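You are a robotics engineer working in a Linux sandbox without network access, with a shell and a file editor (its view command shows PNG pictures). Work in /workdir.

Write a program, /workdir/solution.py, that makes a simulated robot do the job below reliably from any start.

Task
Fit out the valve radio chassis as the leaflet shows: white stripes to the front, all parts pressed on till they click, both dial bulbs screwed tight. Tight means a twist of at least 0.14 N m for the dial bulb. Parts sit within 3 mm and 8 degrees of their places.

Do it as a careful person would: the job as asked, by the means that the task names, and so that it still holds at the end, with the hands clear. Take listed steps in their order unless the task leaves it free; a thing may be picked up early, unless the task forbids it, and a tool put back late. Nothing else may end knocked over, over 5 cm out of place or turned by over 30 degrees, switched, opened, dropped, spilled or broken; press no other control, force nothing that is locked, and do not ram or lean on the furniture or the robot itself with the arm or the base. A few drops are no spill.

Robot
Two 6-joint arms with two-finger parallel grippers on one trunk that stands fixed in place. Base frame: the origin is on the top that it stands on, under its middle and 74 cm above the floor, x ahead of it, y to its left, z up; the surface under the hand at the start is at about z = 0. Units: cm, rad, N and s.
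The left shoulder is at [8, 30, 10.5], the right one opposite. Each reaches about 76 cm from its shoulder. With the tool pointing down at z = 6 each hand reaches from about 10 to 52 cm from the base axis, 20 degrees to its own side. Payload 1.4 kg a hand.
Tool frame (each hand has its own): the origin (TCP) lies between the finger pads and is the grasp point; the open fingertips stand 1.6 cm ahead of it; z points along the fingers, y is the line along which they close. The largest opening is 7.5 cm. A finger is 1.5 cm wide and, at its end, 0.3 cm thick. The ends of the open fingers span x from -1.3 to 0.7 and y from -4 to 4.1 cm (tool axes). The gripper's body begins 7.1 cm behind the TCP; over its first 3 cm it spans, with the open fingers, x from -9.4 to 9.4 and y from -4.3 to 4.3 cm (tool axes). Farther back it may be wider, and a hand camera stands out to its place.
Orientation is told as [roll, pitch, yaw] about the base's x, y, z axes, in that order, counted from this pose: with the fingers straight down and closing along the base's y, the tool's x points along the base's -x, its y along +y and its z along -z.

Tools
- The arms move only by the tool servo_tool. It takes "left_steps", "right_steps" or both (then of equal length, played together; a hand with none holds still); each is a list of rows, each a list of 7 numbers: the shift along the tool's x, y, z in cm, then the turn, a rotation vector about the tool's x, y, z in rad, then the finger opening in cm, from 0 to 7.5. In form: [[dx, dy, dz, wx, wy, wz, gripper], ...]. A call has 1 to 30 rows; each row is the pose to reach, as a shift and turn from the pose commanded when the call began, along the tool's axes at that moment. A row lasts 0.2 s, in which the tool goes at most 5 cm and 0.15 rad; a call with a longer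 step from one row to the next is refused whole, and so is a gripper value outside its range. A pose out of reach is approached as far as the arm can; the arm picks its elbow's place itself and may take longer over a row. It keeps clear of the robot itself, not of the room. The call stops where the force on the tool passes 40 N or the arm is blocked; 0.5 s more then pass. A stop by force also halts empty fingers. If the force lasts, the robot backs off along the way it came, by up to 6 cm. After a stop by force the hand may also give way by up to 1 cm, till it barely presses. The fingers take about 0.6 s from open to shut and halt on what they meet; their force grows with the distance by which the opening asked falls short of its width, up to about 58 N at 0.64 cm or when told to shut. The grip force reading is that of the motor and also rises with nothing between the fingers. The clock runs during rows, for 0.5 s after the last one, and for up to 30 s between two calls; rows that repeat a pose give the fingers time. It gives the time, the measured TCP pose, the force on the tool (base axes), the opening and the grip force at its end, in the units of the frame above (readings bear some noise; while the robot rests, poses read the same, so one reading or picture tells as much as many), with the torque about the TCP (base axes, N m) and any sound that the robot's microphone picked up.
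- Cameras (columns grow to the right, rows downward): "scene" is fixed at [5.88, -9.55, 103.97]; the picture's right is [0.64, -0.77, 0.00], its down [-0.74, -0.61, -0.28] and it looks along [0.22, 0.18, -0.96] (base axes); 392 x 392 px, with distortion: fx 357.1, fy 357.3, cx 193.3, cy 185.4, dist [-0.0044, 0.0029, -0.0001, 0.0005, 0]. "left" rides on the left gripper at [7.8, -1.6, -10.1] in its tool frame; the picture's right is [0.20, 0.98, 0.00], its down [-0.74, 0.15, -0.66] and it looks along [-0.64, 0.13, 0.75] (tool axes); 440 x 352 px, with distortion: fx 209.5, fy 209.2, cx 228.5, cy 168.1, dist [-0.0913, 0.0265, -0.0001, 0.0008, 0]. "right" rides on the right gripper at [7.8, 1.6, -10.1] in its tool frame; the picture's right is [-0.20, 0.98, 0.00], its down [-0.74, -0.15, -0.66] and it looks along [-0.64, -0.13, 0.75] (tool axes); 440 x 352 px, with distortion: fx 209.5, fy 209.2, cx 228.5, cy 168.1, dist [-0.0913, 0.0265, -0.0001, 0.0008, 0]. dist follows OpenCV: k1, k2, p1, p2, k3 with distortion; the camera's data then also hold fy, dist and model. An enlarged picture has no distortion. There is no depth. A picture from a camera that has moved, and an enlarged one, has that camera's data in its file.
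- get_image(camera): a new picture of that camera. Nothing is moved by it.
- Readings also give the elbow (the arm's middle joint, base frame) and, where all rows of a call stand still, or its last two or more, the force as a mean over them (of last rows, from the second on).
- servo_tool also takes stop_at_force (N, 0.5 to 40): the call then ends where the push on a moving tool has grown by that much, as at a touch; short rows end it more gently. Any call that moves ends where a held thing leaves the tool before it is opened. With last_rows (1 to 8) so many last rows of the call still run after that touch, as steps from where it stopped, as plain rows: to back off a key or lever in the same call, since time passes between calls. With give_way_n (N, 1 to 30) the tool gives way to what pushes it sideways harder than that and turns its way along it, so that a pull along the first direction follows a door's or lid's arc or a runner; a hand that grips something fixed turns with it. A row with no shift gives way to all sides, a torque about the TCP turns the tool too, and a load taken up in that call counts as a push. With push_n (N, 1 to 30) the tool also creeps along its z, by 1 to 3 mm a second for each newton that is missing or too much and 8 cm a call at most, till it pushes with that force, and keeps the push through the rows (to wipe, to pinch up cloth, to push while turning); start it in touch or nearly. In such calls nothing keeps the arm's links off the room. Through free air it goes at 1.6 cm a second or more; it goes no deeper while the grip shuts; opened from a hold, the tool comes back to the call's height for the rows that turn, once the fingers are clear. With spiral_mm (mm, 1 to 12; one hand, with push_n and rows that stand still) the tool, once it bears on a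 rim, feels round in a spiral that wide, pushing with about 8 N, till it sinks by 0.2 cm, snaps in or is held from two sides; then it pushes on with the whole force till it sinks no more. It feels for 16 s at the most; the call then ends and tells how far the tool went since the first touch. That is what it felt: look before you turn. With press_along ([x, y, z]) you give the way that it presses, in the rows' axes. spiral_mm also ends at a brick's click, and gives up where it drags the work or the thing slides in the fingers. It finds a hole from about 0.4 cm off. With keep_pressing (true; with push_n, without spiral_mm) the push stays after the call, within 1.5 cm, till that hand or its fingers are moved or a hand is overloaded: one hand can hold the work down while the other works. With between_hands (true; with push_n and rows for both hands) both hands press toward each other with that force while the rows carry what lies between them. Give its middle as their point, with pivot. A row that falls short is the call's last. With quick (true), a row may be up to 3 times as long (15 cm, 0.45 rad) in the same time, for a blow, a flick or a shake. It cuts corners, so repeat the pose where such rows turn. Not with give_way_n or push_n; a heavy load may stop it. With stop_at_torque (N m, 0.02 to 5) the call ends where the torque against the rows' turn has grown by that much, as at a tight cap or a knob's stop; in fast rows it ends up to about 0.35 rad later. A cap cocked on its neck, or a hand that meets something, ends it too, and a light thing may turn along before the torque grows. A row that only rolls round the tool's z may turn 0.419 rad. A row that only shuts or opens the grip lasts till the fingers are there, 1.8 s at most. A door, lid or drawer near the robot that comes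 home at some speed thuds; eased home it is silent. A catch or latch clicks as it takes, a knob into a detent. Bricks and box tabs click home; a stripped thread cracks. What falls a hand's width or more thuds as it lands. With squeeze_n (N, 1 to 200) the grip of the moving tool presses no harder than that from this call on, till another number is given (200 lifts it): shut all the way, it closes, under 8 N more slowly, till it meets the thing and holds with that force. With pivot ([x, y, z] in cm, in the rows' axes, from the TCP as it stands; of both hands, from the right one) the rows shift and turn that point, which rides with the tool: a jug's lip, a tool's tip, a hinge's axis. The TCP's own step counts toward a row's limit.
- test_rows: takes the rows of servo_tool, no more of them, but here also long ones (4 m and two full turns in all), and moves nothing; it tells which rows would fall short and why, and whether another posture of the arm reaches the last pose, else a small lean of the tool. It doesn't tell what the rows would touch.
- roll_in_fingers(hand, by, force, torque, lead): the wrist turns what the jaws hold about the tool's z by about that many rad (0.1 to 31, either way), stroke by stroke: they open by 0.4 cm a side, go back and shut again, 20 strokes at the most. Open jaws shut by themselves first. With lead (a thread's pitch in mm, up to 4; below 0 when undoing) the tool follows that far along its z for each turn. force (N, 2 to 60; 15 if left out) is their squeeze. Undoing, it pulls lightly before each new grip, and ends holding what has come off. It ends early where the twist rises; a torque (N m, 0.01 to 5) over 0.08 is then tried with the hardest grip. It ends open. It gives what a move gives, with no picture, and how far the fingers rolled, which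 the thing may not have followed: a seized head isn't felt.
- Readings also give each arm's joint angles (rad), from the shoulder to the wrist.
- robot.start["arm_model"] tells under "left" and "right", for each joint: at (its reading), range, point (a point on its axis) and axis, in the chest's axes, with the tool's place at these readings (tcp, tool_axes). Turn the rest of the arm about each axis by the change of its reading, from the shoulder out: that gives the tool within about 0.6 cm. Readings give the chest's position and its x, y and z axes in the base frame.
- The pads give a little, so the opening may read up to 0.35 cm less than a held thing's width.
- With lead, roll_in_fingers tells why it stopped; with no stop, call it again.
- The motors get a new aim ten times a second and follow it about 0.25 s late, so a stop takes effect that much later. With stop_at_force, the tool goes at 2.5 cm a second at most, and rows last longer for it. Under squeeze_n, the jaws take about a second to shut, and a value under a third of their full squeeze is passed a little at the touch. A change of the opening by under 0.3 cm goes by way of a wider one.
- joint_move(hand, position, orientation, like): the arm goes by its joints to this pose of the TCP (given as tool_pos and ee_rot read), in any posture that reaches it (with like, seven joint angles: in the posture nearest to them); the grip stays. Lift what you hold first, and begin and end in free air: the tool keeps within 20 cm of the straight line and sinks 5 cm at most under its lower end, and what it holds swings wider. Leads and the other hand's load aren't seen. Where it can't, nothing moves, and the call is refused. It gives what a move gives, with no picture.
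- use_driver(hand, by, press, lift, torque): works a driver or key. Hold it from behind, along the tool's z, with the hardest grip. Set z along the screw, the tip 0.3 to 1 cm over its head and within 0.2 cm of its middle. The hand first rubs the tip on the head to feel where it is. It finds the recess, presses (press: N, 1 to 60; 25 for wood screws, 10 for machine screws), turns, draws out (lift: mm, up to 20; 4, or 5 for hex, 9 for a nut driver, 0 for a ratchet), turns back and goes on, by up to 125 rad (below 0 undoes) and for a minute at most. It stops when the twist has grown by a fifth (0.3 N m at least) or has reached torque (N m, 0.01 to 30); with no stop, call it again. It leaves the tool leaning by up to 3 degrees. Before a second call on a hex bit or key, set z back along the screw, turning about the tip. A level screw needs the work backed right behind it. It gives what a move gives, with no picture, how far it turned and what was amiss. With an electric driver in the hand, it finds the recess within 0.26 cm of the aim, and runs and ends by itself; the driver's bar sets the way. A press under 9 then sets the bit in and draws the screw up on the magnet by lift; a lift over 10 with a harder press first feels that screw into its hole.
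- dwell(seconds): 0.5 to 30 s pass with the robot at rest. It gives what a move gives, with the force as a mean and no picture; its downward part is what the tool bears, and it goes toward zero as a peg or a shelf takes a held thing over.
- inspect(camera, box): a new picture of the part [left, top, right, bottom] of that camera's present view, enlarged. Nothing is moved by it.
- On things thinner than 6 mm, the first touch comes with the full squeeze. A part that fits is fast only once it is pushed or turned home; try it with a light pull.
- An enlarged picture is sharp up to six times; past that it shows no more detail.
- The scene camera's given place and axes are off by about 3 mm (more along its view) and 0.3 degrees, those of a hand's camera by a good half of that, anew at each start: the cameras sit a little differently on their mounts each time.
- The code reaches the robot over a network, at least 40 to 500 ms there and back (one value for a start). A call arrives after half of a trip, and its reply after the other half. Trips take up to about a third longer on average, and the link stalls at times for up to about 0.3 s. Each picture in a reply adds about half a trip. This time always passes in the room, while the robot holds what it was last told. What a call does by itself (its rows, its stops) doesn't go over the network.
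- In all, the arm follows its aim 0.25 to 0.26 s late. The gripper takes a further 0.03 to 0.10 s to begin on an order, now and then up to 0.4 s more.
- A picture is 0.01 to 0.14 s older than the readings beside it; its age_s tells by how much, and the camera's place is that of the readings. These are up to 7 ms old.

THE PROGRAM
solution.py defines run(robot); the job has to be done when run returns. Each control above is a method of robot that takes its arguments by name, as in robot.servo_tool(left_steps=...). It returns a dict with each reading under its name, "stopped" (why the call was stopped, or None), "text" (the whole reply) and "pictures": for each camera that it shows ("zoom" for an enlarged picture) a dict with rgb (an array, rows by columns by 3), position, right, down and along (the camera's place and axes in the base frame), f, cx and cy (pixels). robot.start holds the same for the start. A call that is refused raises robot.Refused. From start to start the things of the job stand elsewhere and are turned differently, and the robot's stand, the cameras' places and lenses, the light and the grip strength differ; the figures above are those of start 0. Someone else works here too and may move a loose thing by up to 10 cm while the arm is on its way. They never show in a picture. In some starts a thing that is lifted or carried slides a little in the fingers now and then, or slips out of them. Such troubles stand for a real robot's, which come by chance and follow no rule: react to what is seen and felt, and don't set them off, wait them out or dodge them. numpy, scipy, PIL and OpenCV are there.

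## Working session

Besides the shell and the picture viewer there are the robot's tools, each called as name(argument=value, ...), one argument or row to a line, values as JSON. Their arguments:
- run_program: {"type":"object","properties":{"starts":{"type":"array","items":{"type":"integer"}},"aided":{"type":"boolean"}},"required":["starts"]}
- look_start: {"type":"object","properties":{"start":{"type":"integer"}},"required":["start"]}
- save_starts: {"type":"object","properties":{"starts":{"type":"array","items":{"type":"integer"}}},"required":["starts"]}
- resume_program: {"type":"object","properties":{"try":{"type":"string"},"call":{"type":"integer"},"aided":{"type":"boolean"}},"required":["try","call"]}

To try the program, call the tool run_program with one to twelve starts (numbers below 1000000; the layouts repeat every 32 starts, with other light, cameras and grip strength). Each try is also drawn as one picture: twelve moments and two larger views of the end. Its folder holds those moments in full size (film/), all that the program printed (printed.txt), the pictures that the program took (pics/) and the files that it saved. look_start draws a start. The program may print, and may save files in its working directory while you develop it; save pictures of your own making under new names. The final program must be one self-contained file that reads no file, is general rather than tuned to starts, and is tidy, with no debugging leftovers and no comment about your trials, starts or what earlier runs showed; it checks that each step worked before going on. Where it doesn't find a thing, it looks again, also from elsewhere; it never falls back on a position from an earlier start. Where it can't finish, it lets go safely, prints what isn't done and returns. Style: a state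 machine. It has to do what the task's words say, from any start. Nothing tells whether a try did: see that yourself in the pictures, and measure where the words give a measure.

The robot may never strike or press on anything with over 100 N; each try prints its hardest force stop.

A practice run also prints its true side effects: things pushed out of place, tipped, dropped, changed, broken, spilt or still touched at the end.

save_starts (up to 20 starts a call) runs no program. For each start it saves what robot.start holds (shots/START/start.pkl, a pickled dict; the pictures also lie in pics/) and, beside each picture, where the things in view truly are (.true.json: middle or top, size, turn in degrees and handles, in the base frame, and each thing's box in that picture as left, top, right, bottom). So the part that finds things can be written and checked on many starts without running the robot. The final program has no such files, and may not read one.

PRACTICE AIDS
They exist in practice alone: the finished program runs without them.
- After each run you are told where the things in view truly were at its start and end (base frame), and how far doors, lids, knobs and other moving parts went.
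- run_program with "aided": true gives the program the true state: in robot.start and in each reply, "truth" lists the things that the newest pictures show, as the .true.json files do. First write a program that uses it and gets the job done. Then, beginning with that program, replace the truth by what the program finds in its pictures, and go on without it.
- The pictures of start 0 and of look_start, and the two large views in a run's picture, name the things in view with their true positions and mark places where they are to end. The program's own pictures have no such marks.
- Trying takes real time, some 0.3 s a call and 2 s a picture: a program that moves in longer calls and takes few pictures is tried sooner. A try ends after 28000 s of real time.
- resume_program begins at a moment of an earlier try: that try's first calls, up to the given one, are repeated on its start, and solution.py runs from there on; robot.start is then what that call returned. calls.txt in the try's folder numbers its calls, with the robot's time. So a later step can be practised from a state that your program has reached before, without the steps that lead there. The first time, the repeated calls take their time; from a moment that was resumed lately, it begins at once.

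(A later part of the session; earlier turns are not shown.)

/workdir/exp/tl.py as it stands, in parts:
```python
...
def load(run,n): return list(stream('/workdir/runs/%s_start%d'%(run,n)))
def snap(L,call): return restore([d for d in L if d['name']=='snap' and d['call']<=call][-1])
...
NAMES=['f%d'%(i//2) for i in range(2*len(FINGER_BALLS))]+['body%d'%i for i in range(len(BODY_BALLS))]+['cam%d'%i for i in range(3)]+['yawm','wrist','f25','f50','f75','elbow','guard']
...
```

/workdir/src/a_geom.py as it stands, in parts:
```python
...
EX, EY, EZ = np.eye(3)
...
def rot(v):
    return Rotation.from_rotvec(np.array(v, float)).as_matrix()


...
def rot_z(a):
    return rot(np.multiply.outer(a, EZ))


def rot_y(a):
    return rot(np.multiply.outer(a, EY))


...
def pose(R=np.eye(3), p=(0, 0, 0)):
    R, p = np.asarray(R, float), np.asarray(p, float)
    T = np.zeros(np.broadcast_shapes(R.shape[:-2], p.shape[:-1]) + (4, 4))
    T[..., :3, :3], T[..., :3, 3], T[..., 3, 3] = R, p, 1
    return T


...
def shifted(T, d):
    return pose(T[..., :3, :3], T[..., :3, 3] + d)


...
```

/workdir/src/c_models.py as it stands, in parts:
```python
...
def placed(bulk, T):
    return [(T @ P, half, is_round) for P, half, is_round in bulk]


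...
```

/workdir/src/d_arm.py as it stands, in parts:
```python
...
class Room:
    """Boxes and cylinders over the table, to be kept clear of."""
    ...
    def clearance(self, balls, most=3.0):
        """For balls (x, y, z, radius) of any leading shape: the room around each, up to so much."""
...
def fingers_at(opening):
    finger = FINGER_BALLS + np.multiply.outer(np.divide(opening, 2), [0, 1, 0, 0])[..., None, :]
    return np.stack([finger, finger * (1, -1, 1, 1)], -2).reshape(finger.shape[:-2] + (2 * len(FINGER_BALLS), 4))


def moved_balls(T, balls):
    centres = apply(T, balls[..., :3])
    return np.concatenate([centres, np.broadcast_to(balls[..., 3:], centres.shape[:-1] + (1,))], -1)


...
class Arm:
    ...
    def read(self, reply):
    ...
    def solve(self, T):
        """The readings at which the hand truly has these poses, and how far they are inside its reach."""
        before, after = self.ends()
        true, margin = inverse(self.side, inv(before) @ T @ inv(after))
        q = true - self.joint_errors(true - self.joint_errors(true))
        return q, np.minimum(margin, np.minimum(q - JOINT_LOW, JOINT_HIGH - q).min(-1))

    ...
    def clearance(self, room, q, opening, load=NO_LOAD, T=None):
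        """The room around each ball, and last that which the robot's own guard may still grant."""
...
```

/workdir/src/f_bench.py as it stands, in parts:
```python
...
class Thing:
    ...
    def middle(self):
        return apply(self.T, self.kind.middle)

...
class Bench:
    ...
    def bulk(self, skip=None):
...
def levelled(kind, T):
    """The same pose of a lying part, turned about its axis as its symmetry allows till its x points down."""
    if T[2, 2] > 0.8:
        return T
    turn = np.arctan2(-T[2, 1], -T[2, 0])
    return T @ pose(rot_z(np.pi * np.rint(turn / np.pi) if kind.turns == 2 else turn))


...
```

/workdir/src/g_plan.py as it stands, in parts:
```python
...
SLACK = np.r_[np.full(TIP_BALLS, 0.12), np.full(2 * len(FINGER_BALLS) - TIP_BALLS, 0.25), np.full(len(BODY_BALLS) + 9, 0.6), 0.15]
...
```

View /workdir/tmp/s.png

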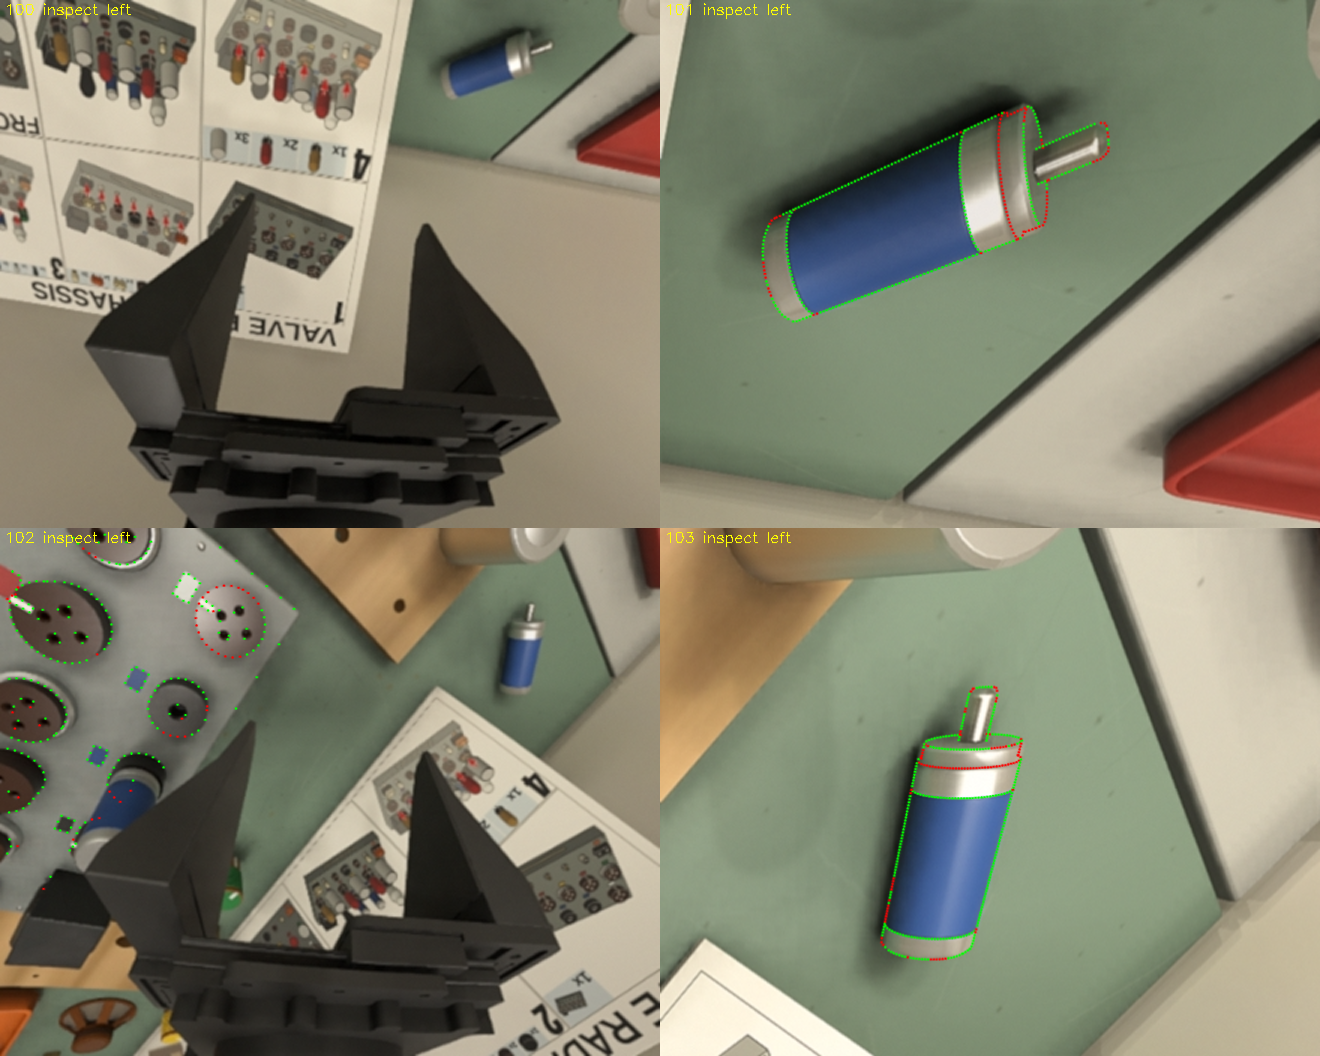

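```bash
cd /workdir && cat > exp/t112.py <<'E'
exec(open('/workdir/exp/tl.py').read())
np.set_printoptions(precision=2,suppress=True,linewidth=200)
L=load('029',46); b=snap(L,725); p=min([p for p in b.parts if p.kind.name=='capacitor'],key=lambda p:np.linalg.norm(p.middle()[:2]-(56,70))); p.T=levelled(p.kind,p.T)
a,o=arms; room=Room(b.bulk(p)+o.bulk(o.parking)); own=Room(placed(p.kind.bulk,p.T)); rng=np.random.default_rng(0)
def tools(X,fam):
    tilt,skew,cant,side,back,play,u,v=X.T; n=len(X)
    if fam=='body': c=np.c_[0*u,0*u,3.4+2.7*u]; across=EY; w=3.0
    if fam=='pin': c=np.c_[0*u,0*u,-0.9+0.3*u]; across=EY; w=0.8
    if fam=='end': c=np.c_[-0.95*np.cos(u),0.95*np.sin(u),3.4+0*u]; across=EZ; w=6.8
    across=np.outer(np.sign(v),across)
    R=np.stack([np.cross(across,EX),across,np.tile(EX,(n,1))],-1)@rot(np.outer(cant,EX))@rot_z(skew)@rot_y(tilt)
    return p.T@pose(R,c)@pose(p=np.c_[0*u,side,-back]),np.minimum(w+play,7.45)
def val(X,fam):
    T,w=tools(X,fam); q,m=a.solve(T); m=np.minimum(m,a.solve(shifted(T,1.9*EZ))[1])
    g=a.clearance(room,q,w,T=T)-SLACK; go=own.clearance(moved_balls(T,fingers_at(w))).min(-1)-.12
    return np.min([g.min(1),go,3*(m-.025)],0),q,m,g,go,T
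for fam,sk,ca in(('body',.45,.4),('body',.45,.8),('body',.8,.8),('pin',.4,1.2),('end',.1,.1)):
    hi=np.array([1.2,sk,ca,.3,1.35,2,1,1]); lo=-hi; lo[4:6]=.3,.5
    X=rng.uniform(lo,hi,(20000,8))
    for it in range(8):
        v=val(X,fam)[0]; X=X[np.argsort(-v)[:40]]; B=X; X=np.clip(np.vstack([X]+[X+rng.normal(0,.1*.8**it,X.shape)*(hi-lo) for _ in range(60)]),lo,hi)
    v,q,m,g,go,T=val(B,fam); print(fam,sk,ca,'%.2f'%v[0],B[0],'q',q[0],'m %.2f own %.2f'%(m[0],go[0]),NAMES[np.argmin(g[0])],'z',T[0,:3,2])
E
python exp/t112.py
```

```text
body 0.45 0.4 -0.83 [ 0.18  0.05 -0.06  0.23  0.35  1.47  0.36 -0.98] q [ 0.79  1.34  0.24  1.5   0.21 -1.56] m -0.25 own -0.12 f2 z [ 0.08 -0.17 -0.98]
body 0.45 0.8 0.12 [-0.21  0.27 -0.51  0.16  1.35  0.99 -1.    0.34] q [0.7  1.07 0.69 0.79 0.18 1.74] m 0.09 own 0.12 f0 z [ 0.44  0.17 -0.88]
body 0.8 0.8 0.13 [-0.23  0.33 -0.52  0.1   1.35  0.89 -1.    0.73] q [0.71 1.06 0.7  0.8  0.21 1.8 ] m 0.10 own 0.13 f0 z [ 0.44  0.15 -0.88]
pin 0.4 1.2 0.09 [-0.21  0.13 -0.52  0.3   1.33  1.98 -0.88  0.13] q [0.74 1.04 0.74 0.73 0.2  1.63] m 0.15 own 0.09 body0 z [ 0.46  0.19 -0.86]
end 0.1 0.1 -0.05 [-0.73  0.1   0.04  0.18  0.31  1.47  1.   -0.29] q [ 0.7   1.12  0.63  0.54  0.05 -0.05] m 0.02 own -0.05 f18 z [ 0.52  0.41 -0.75]
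```

```bash
cd /workdir && cat >> exp/t112.py <<'E'
print()
for ca,ur in((.6,1.),(.7,1.),(.7,.75)):
    hi=np.array([1.0,.45,ca,.3,1.35,2,ur,1]); lo=-hi; lo[4:6]=.3,.5
    X=rng.uniform(lo,hi,(100000,8)); r=[val(x,'body') for x in np.split(X,10)]
    g=np.concatenate([x[2].min(1) for x in r]); go=np.concatenate([x[3] for x in r]); m=np.concatenate([x[1] for x in r]); q=np.concatenate([x[1] for x in r]); 
    m=np.concatenate([np.minimum(x[2],9) if 0 else x[2] for x in r]) if 0 else None
    m=np.concatenate([x[2] for x in r]); g=np.concatenate([x[3].min(1) for x in r]); go=np.concatenate([x[4] for x in r])
    ok=(m>.025)&(go>0); print(ca,ur,[(t,(ok&(g>t)).sum()) for t in(-.25,-.1,0,.05)]); k=ok&(g>-.25); print(X[k].mean(0),X[k].std(0))
E
sed -i 's/^    g=np.concatenate(\[x\[2\].min(1).*$//; s/^    m=np.concatenate(\[np.minimum.*$//; s/^for fam,sk,ca in(.*$/for fam,sk,ca in():/' exp/t112.py; python exp/t112.py
```

```text
0.6 1.0 [(-0.25, np.int64(0)), (-0.1, np.int64(0)), (0, np.int64(0)), (0.05, np.int64(0))]
[nan nan nan nan nan nan nan nan] [nan nan nan nan nan nan nan nan]
0.7 1.0 [(-0.25, np.int64(0)), (-0.1, np.int64(0)), (0, np.int64(0)), (0.05, np.int64(0))]
[nan nan nan nan nan nan nan nan] [nan nan nan nan nan nan nan nan]
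0.7 0.75 [(-0.25, np.int64(0)), (-0.1, np.int64(0)), (0, np.int64(0)), (0.05, np.int64(0))]
[nan nan nan nan nan nan nan nan] [nan nan nan nan nan nan nan nan]/workdir/exp/t112.py:30: RuntimeWarning: Mean of empty slice.
  ok=(m>.025)&(go>0); print(ca,ur,[(t,(ok&(g>t)).sum()) for t in(-.25,-.1,0,.05)]); k=ok&(g>-.25); print(X[k].mean(0),X[k].std(0))
numpy/_core/_methods.py:136: RuntimeWarning: invalid value encountered in divide
  ret = um.true_divide(
numpy/_core/_methods.py:222: RuntimeWarning: Degrees of freedom <= 0 for slice
  ret = _var(a, axis=axis, dtype=dtype, out=out, ddof=ddof,
numpy/_core/_methods.py:180: RuntimeWarning: invalid value encountered in divide
  arrmean = um.true_divide(arrmean, div, out=arrmean,
numpy/_core/_methods.py:211: RuntimeWarning: invalid value encountered in divide
  ret = um.true_divide(
```

```bash
cd /workdir && ./lg 029 46 1400 1760 'stops so far|learn|twist|found|sight_chassis|chassis not|sight_load|best' | cut -c1-170 | head -120
```

```text
CHECK t1402 c860 v139
INSPECT t1402 c860 v139 yellow coil
 stripe 2.827433388230814 view 141
 sight_thing 0.41 n251 s0.6 view 141
 thing yellow coil True [50.79 7.01 0.6 ] [166.17 3.03]
 plan yellow coil cost 0.75 direct 156 232
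APPROACH t1405 c864 v141
 sight_thing 0.30 n189 s3.6 view 142
 thing yellow coil True [50.87 6.94 0.62] [169.6 2.76]
 pick left 4 of 1200 z [-0.05 -0.01 -1. ]
GRIP t1414 c868 v142
 ## Mishap('the hand met something on its way down')
RECOVER t1421 c873 v142
 grip (4.57,) 4.56
 ! 1429.9 ['stopped in row 12 (left hand): the force on the tool passed its limit at 40 N (the readings are from after the stop); the commanded pose is now the measured o
 ## Mishap('stopped in row 12 (left hand): the force on the tool passed its limit at 40 N (the readings are from after the stop); the commanded pose is now the measured o
RECOVER t1430 c878 v142
 grip (5.159999999999999,) 5.18
 grip (7.5,) 7.48
INSPECT t1438 c885 v142 yellow coil
 follow_planks 0.07 n125 s0.9 view 143
 follow_planks 0.76 n159 s0.4 view 145
 stripe 0.0 view 146
 sight_thing 0.56 n238 s0.6 view 146
 thing yellow coil True [50.27 7.33 0.48] [169.95 3.41]
 plan yellow coil cost 1.08 direct 155 234
APPROACH t1449 c895 v146
 sight_thing 0.13 n236 s3.8 view 147
 thing yellow coil False [50.27 7.33 0.48] [169.95 3.41]
 pick left 105 of 1200 z [0.14 -0.26 -0.95]
INSPECT t1454 c899 v147 yellow coil
 stripe 0.0 view 149
 sight_thing 0.48 n243 s0.3 view 149
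 thing yellow coil True [50.28 7.87 0.48] [169.94 4.24]
 plan yellow coil cost 1.57 direct 149 234
APPROACH t1459 c904 v149
 sight_thing 0.37 n212 s2.4 view 150
 thing yellow coil True [50.52 7.6 0.41] [172.17 4.59]
 pick left 642 of 1200 z [-0.1 -0.14 -0.98]
GRIP t1469 c909 v150
 ! 1473.1 ['stopped in row 1 (left hand): the force on the tool passed its limit at 40 N (the readings are from after the stop); the commanded pose is now the measured on
 ## Mishap('stopped in row 1 (left hand): the force on the tool passed its limit at 40 N (the readings are from after the stop); the commanded pose is now the measured on
RECOVER t1473 c912 v150
 grip (4.55,) 4.55
 ! 1480.1 ['stopped in row 1 (left hand): the force on the tool passed its limit at 40 N (the readings are from after the stop); the commanded pose is now the measured on
 ## Mishap('stopped in row 1 (left hand): the force on the tool passed its limit at 40 N (the readings are from after the stop); the commanded pose is now the measured on
RECOVER t1480 c918 v150
INSPECT t1485 c922 v150 yellow coil
 follow_planks 0.46 n37 s0.5 view 151
 stripe 0.0 view 152
 sight_thing 0.35 n236 s0.3 view 152
 thing yellow coil True [51.11 8.54 1.24] [173.34 4.46]
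 plan yellow coil cost 1.68 direct 148 237
APPROACH t1495 c929 v152
 sight_thing 0.21 n237 s5.6 view 153
 thing yellow coil False [51.11 8.54 1.24] [173.34 4.46]
 pick left 153 of 1200 z [0.27 -0.34 -0.9 ]
INSPECT t1506 c934 v153 yellow coil
SEARCH t1510 c939 v155
 follow_planks 0.72 n201 s1.3 view 156
 plank moved board [-0.73 -0.77 -0. 0.01 0.01 0.71]
 missing []
INSPECT t1517 c942 v156 yellow coil
 stripe 2.9321531433504737 view 158
 sight_thing 0.62 n240 s0.3 view 158
 thing yellow coil True [51.06 7.67 1.58] [169.76 0.37]
 plan yellow coil cost 1.84 direct 166 235
APPROACH t1527 c948 v158
 sight_thing 0.03 n237 s2.3 view 159
 thing yellow coil False [51.06 7.67 1.58] [169.76 0.37]
 pick left 103 of 1200 z [0.03 -0.34 -0.94]
INSPECT t1538 c953 v159 yellow coil
SEARCH t1548 c962 v163
 missing []
INSPECT t1552 c965 v164 yellow coil
 follow_planks 0.70 n106 s0.5 view 165
 plank moved board [1.88 0.16 0. -0. -0.01 -1.41]
SEARCH t1565 c975 v168
 missing []
INSPECT t1575 c979 v169 yellow coil
 stripe 2.9321531433504737 view 173
 sight_thing 0.62 n237 s0.4 view 173
 thing yellow coil True [51.19 7.38 1.69] [169.94 1.14]
 plan yellow coil cost 2.00 direct 173 235
APPROACH t1590 c988 v173
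 sight_thing 0.27 n206 s2.1 view 174
 thing yellow coil True [50.93 7.56 1.57] [166.36 1.95]
 pick left 676 of 1200 z [0.27 0.24 -0.93]
GRIP t1603 c994 v174
 down [0.04 -0.02 0.1 0.02 -0.14 0.13] [1. -1. -1.5]
 grip (0.0,) 3.07
 lifted F [-0.9 1.7 -1. ]
CARRY t1618 c1006 v174
 goal True None [26.26 45.57 5.92] [0.07 0. ] q [0.76 0.34 1.51 1.46 0.1 -0.29]
INSERT t1627 c1009 v174
 load [0. 0. 0. 0. 0. 0.]
 ## Mishap("the yellow coil can't be brought over its place")
RECOVER t1633 c1015 v175
CARRY t1637 c1018 v175
 goal True None [26.26 45.57 5.92] [0.07 0. ] q [0.78 0.33 1.5 1.46 0.1 -0.28]
INSERT t1639 c1021 v175
 load [-0.03 -0. 0.01 0.02 -0.23 0.06]
 ## Mishap("the yellow coil can't be brought over its place")
RECOVER t1646 c1027 v176
CARRY t1649 c1030 v176
 goal False None [50.93 7.56 1.57] [166.36 1.95] q [-0.67 0.79 0.95 1.18 -0.31 1.62]
SET_DOWN t1657 c1033 v176
 load [-0.02 -0. 0.03 0.1 0.13 -0.25]
 align [0.5] off [0.07 -0.06 0.79 -0.11 -0.25 -0.17] F [3.7 -1.9 -1. ] w 2.99
 lower [-0.3 0.06] off [0.06 -0.02 -0.22 0.47 -0.36 -0.31] F [2.3 -1.8 2.1] w 2.99
 lower [-0.7 0.06] off [0.06 0.06 -0.26 0.35 -0.5 -0.23] F [1.2 -1.2 2.1] w 2.99
RELEASE t1669 c1041 v177
 grip (3.9699999999999998,) 4.0
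 grip (7.5,) 7.5
INSPECT t1675 c1046 v177 yellow coil
 follow_planks 0.61 n123 s0.8 view 178
 plank moved board [-1.02 -0.33 -0. 0. 0. 1.19]
 stripe 0.0 view 179
 sight_thing 0.61 n239 s0.4 view 179
 thing yellow coil True [50.75 6.9 2.32] [168.85 1.56]
```

```bash
cd /workdir && wc -l src/*.py && ls runs | tail -20 && cat build.sh && cat exp/x.py
```

```text
   145 src/a_geom.py
   417 src/b_vision.py
   313 src/c_models.py
   400 src/d_arm.py
   114 src/e_paths.py
   290 src/f_bench.py
   197 src/g_plan.py
   665 src/h_job.py
  2541 total
026_start35
026_start36
026_start37
026_start38
026_start39
027_start36
028_start36
029_start22
029_start26
029_start36
029_start41
029_start42
029_start44
029_start45
029_start46
029_start47
029_start48
029_start50
029_start66
030_start36
cd /workdir; cat src/[a-h]_*.py exp/dbg.py "$@" > solution.py
MOST_MISHAPS=14
```

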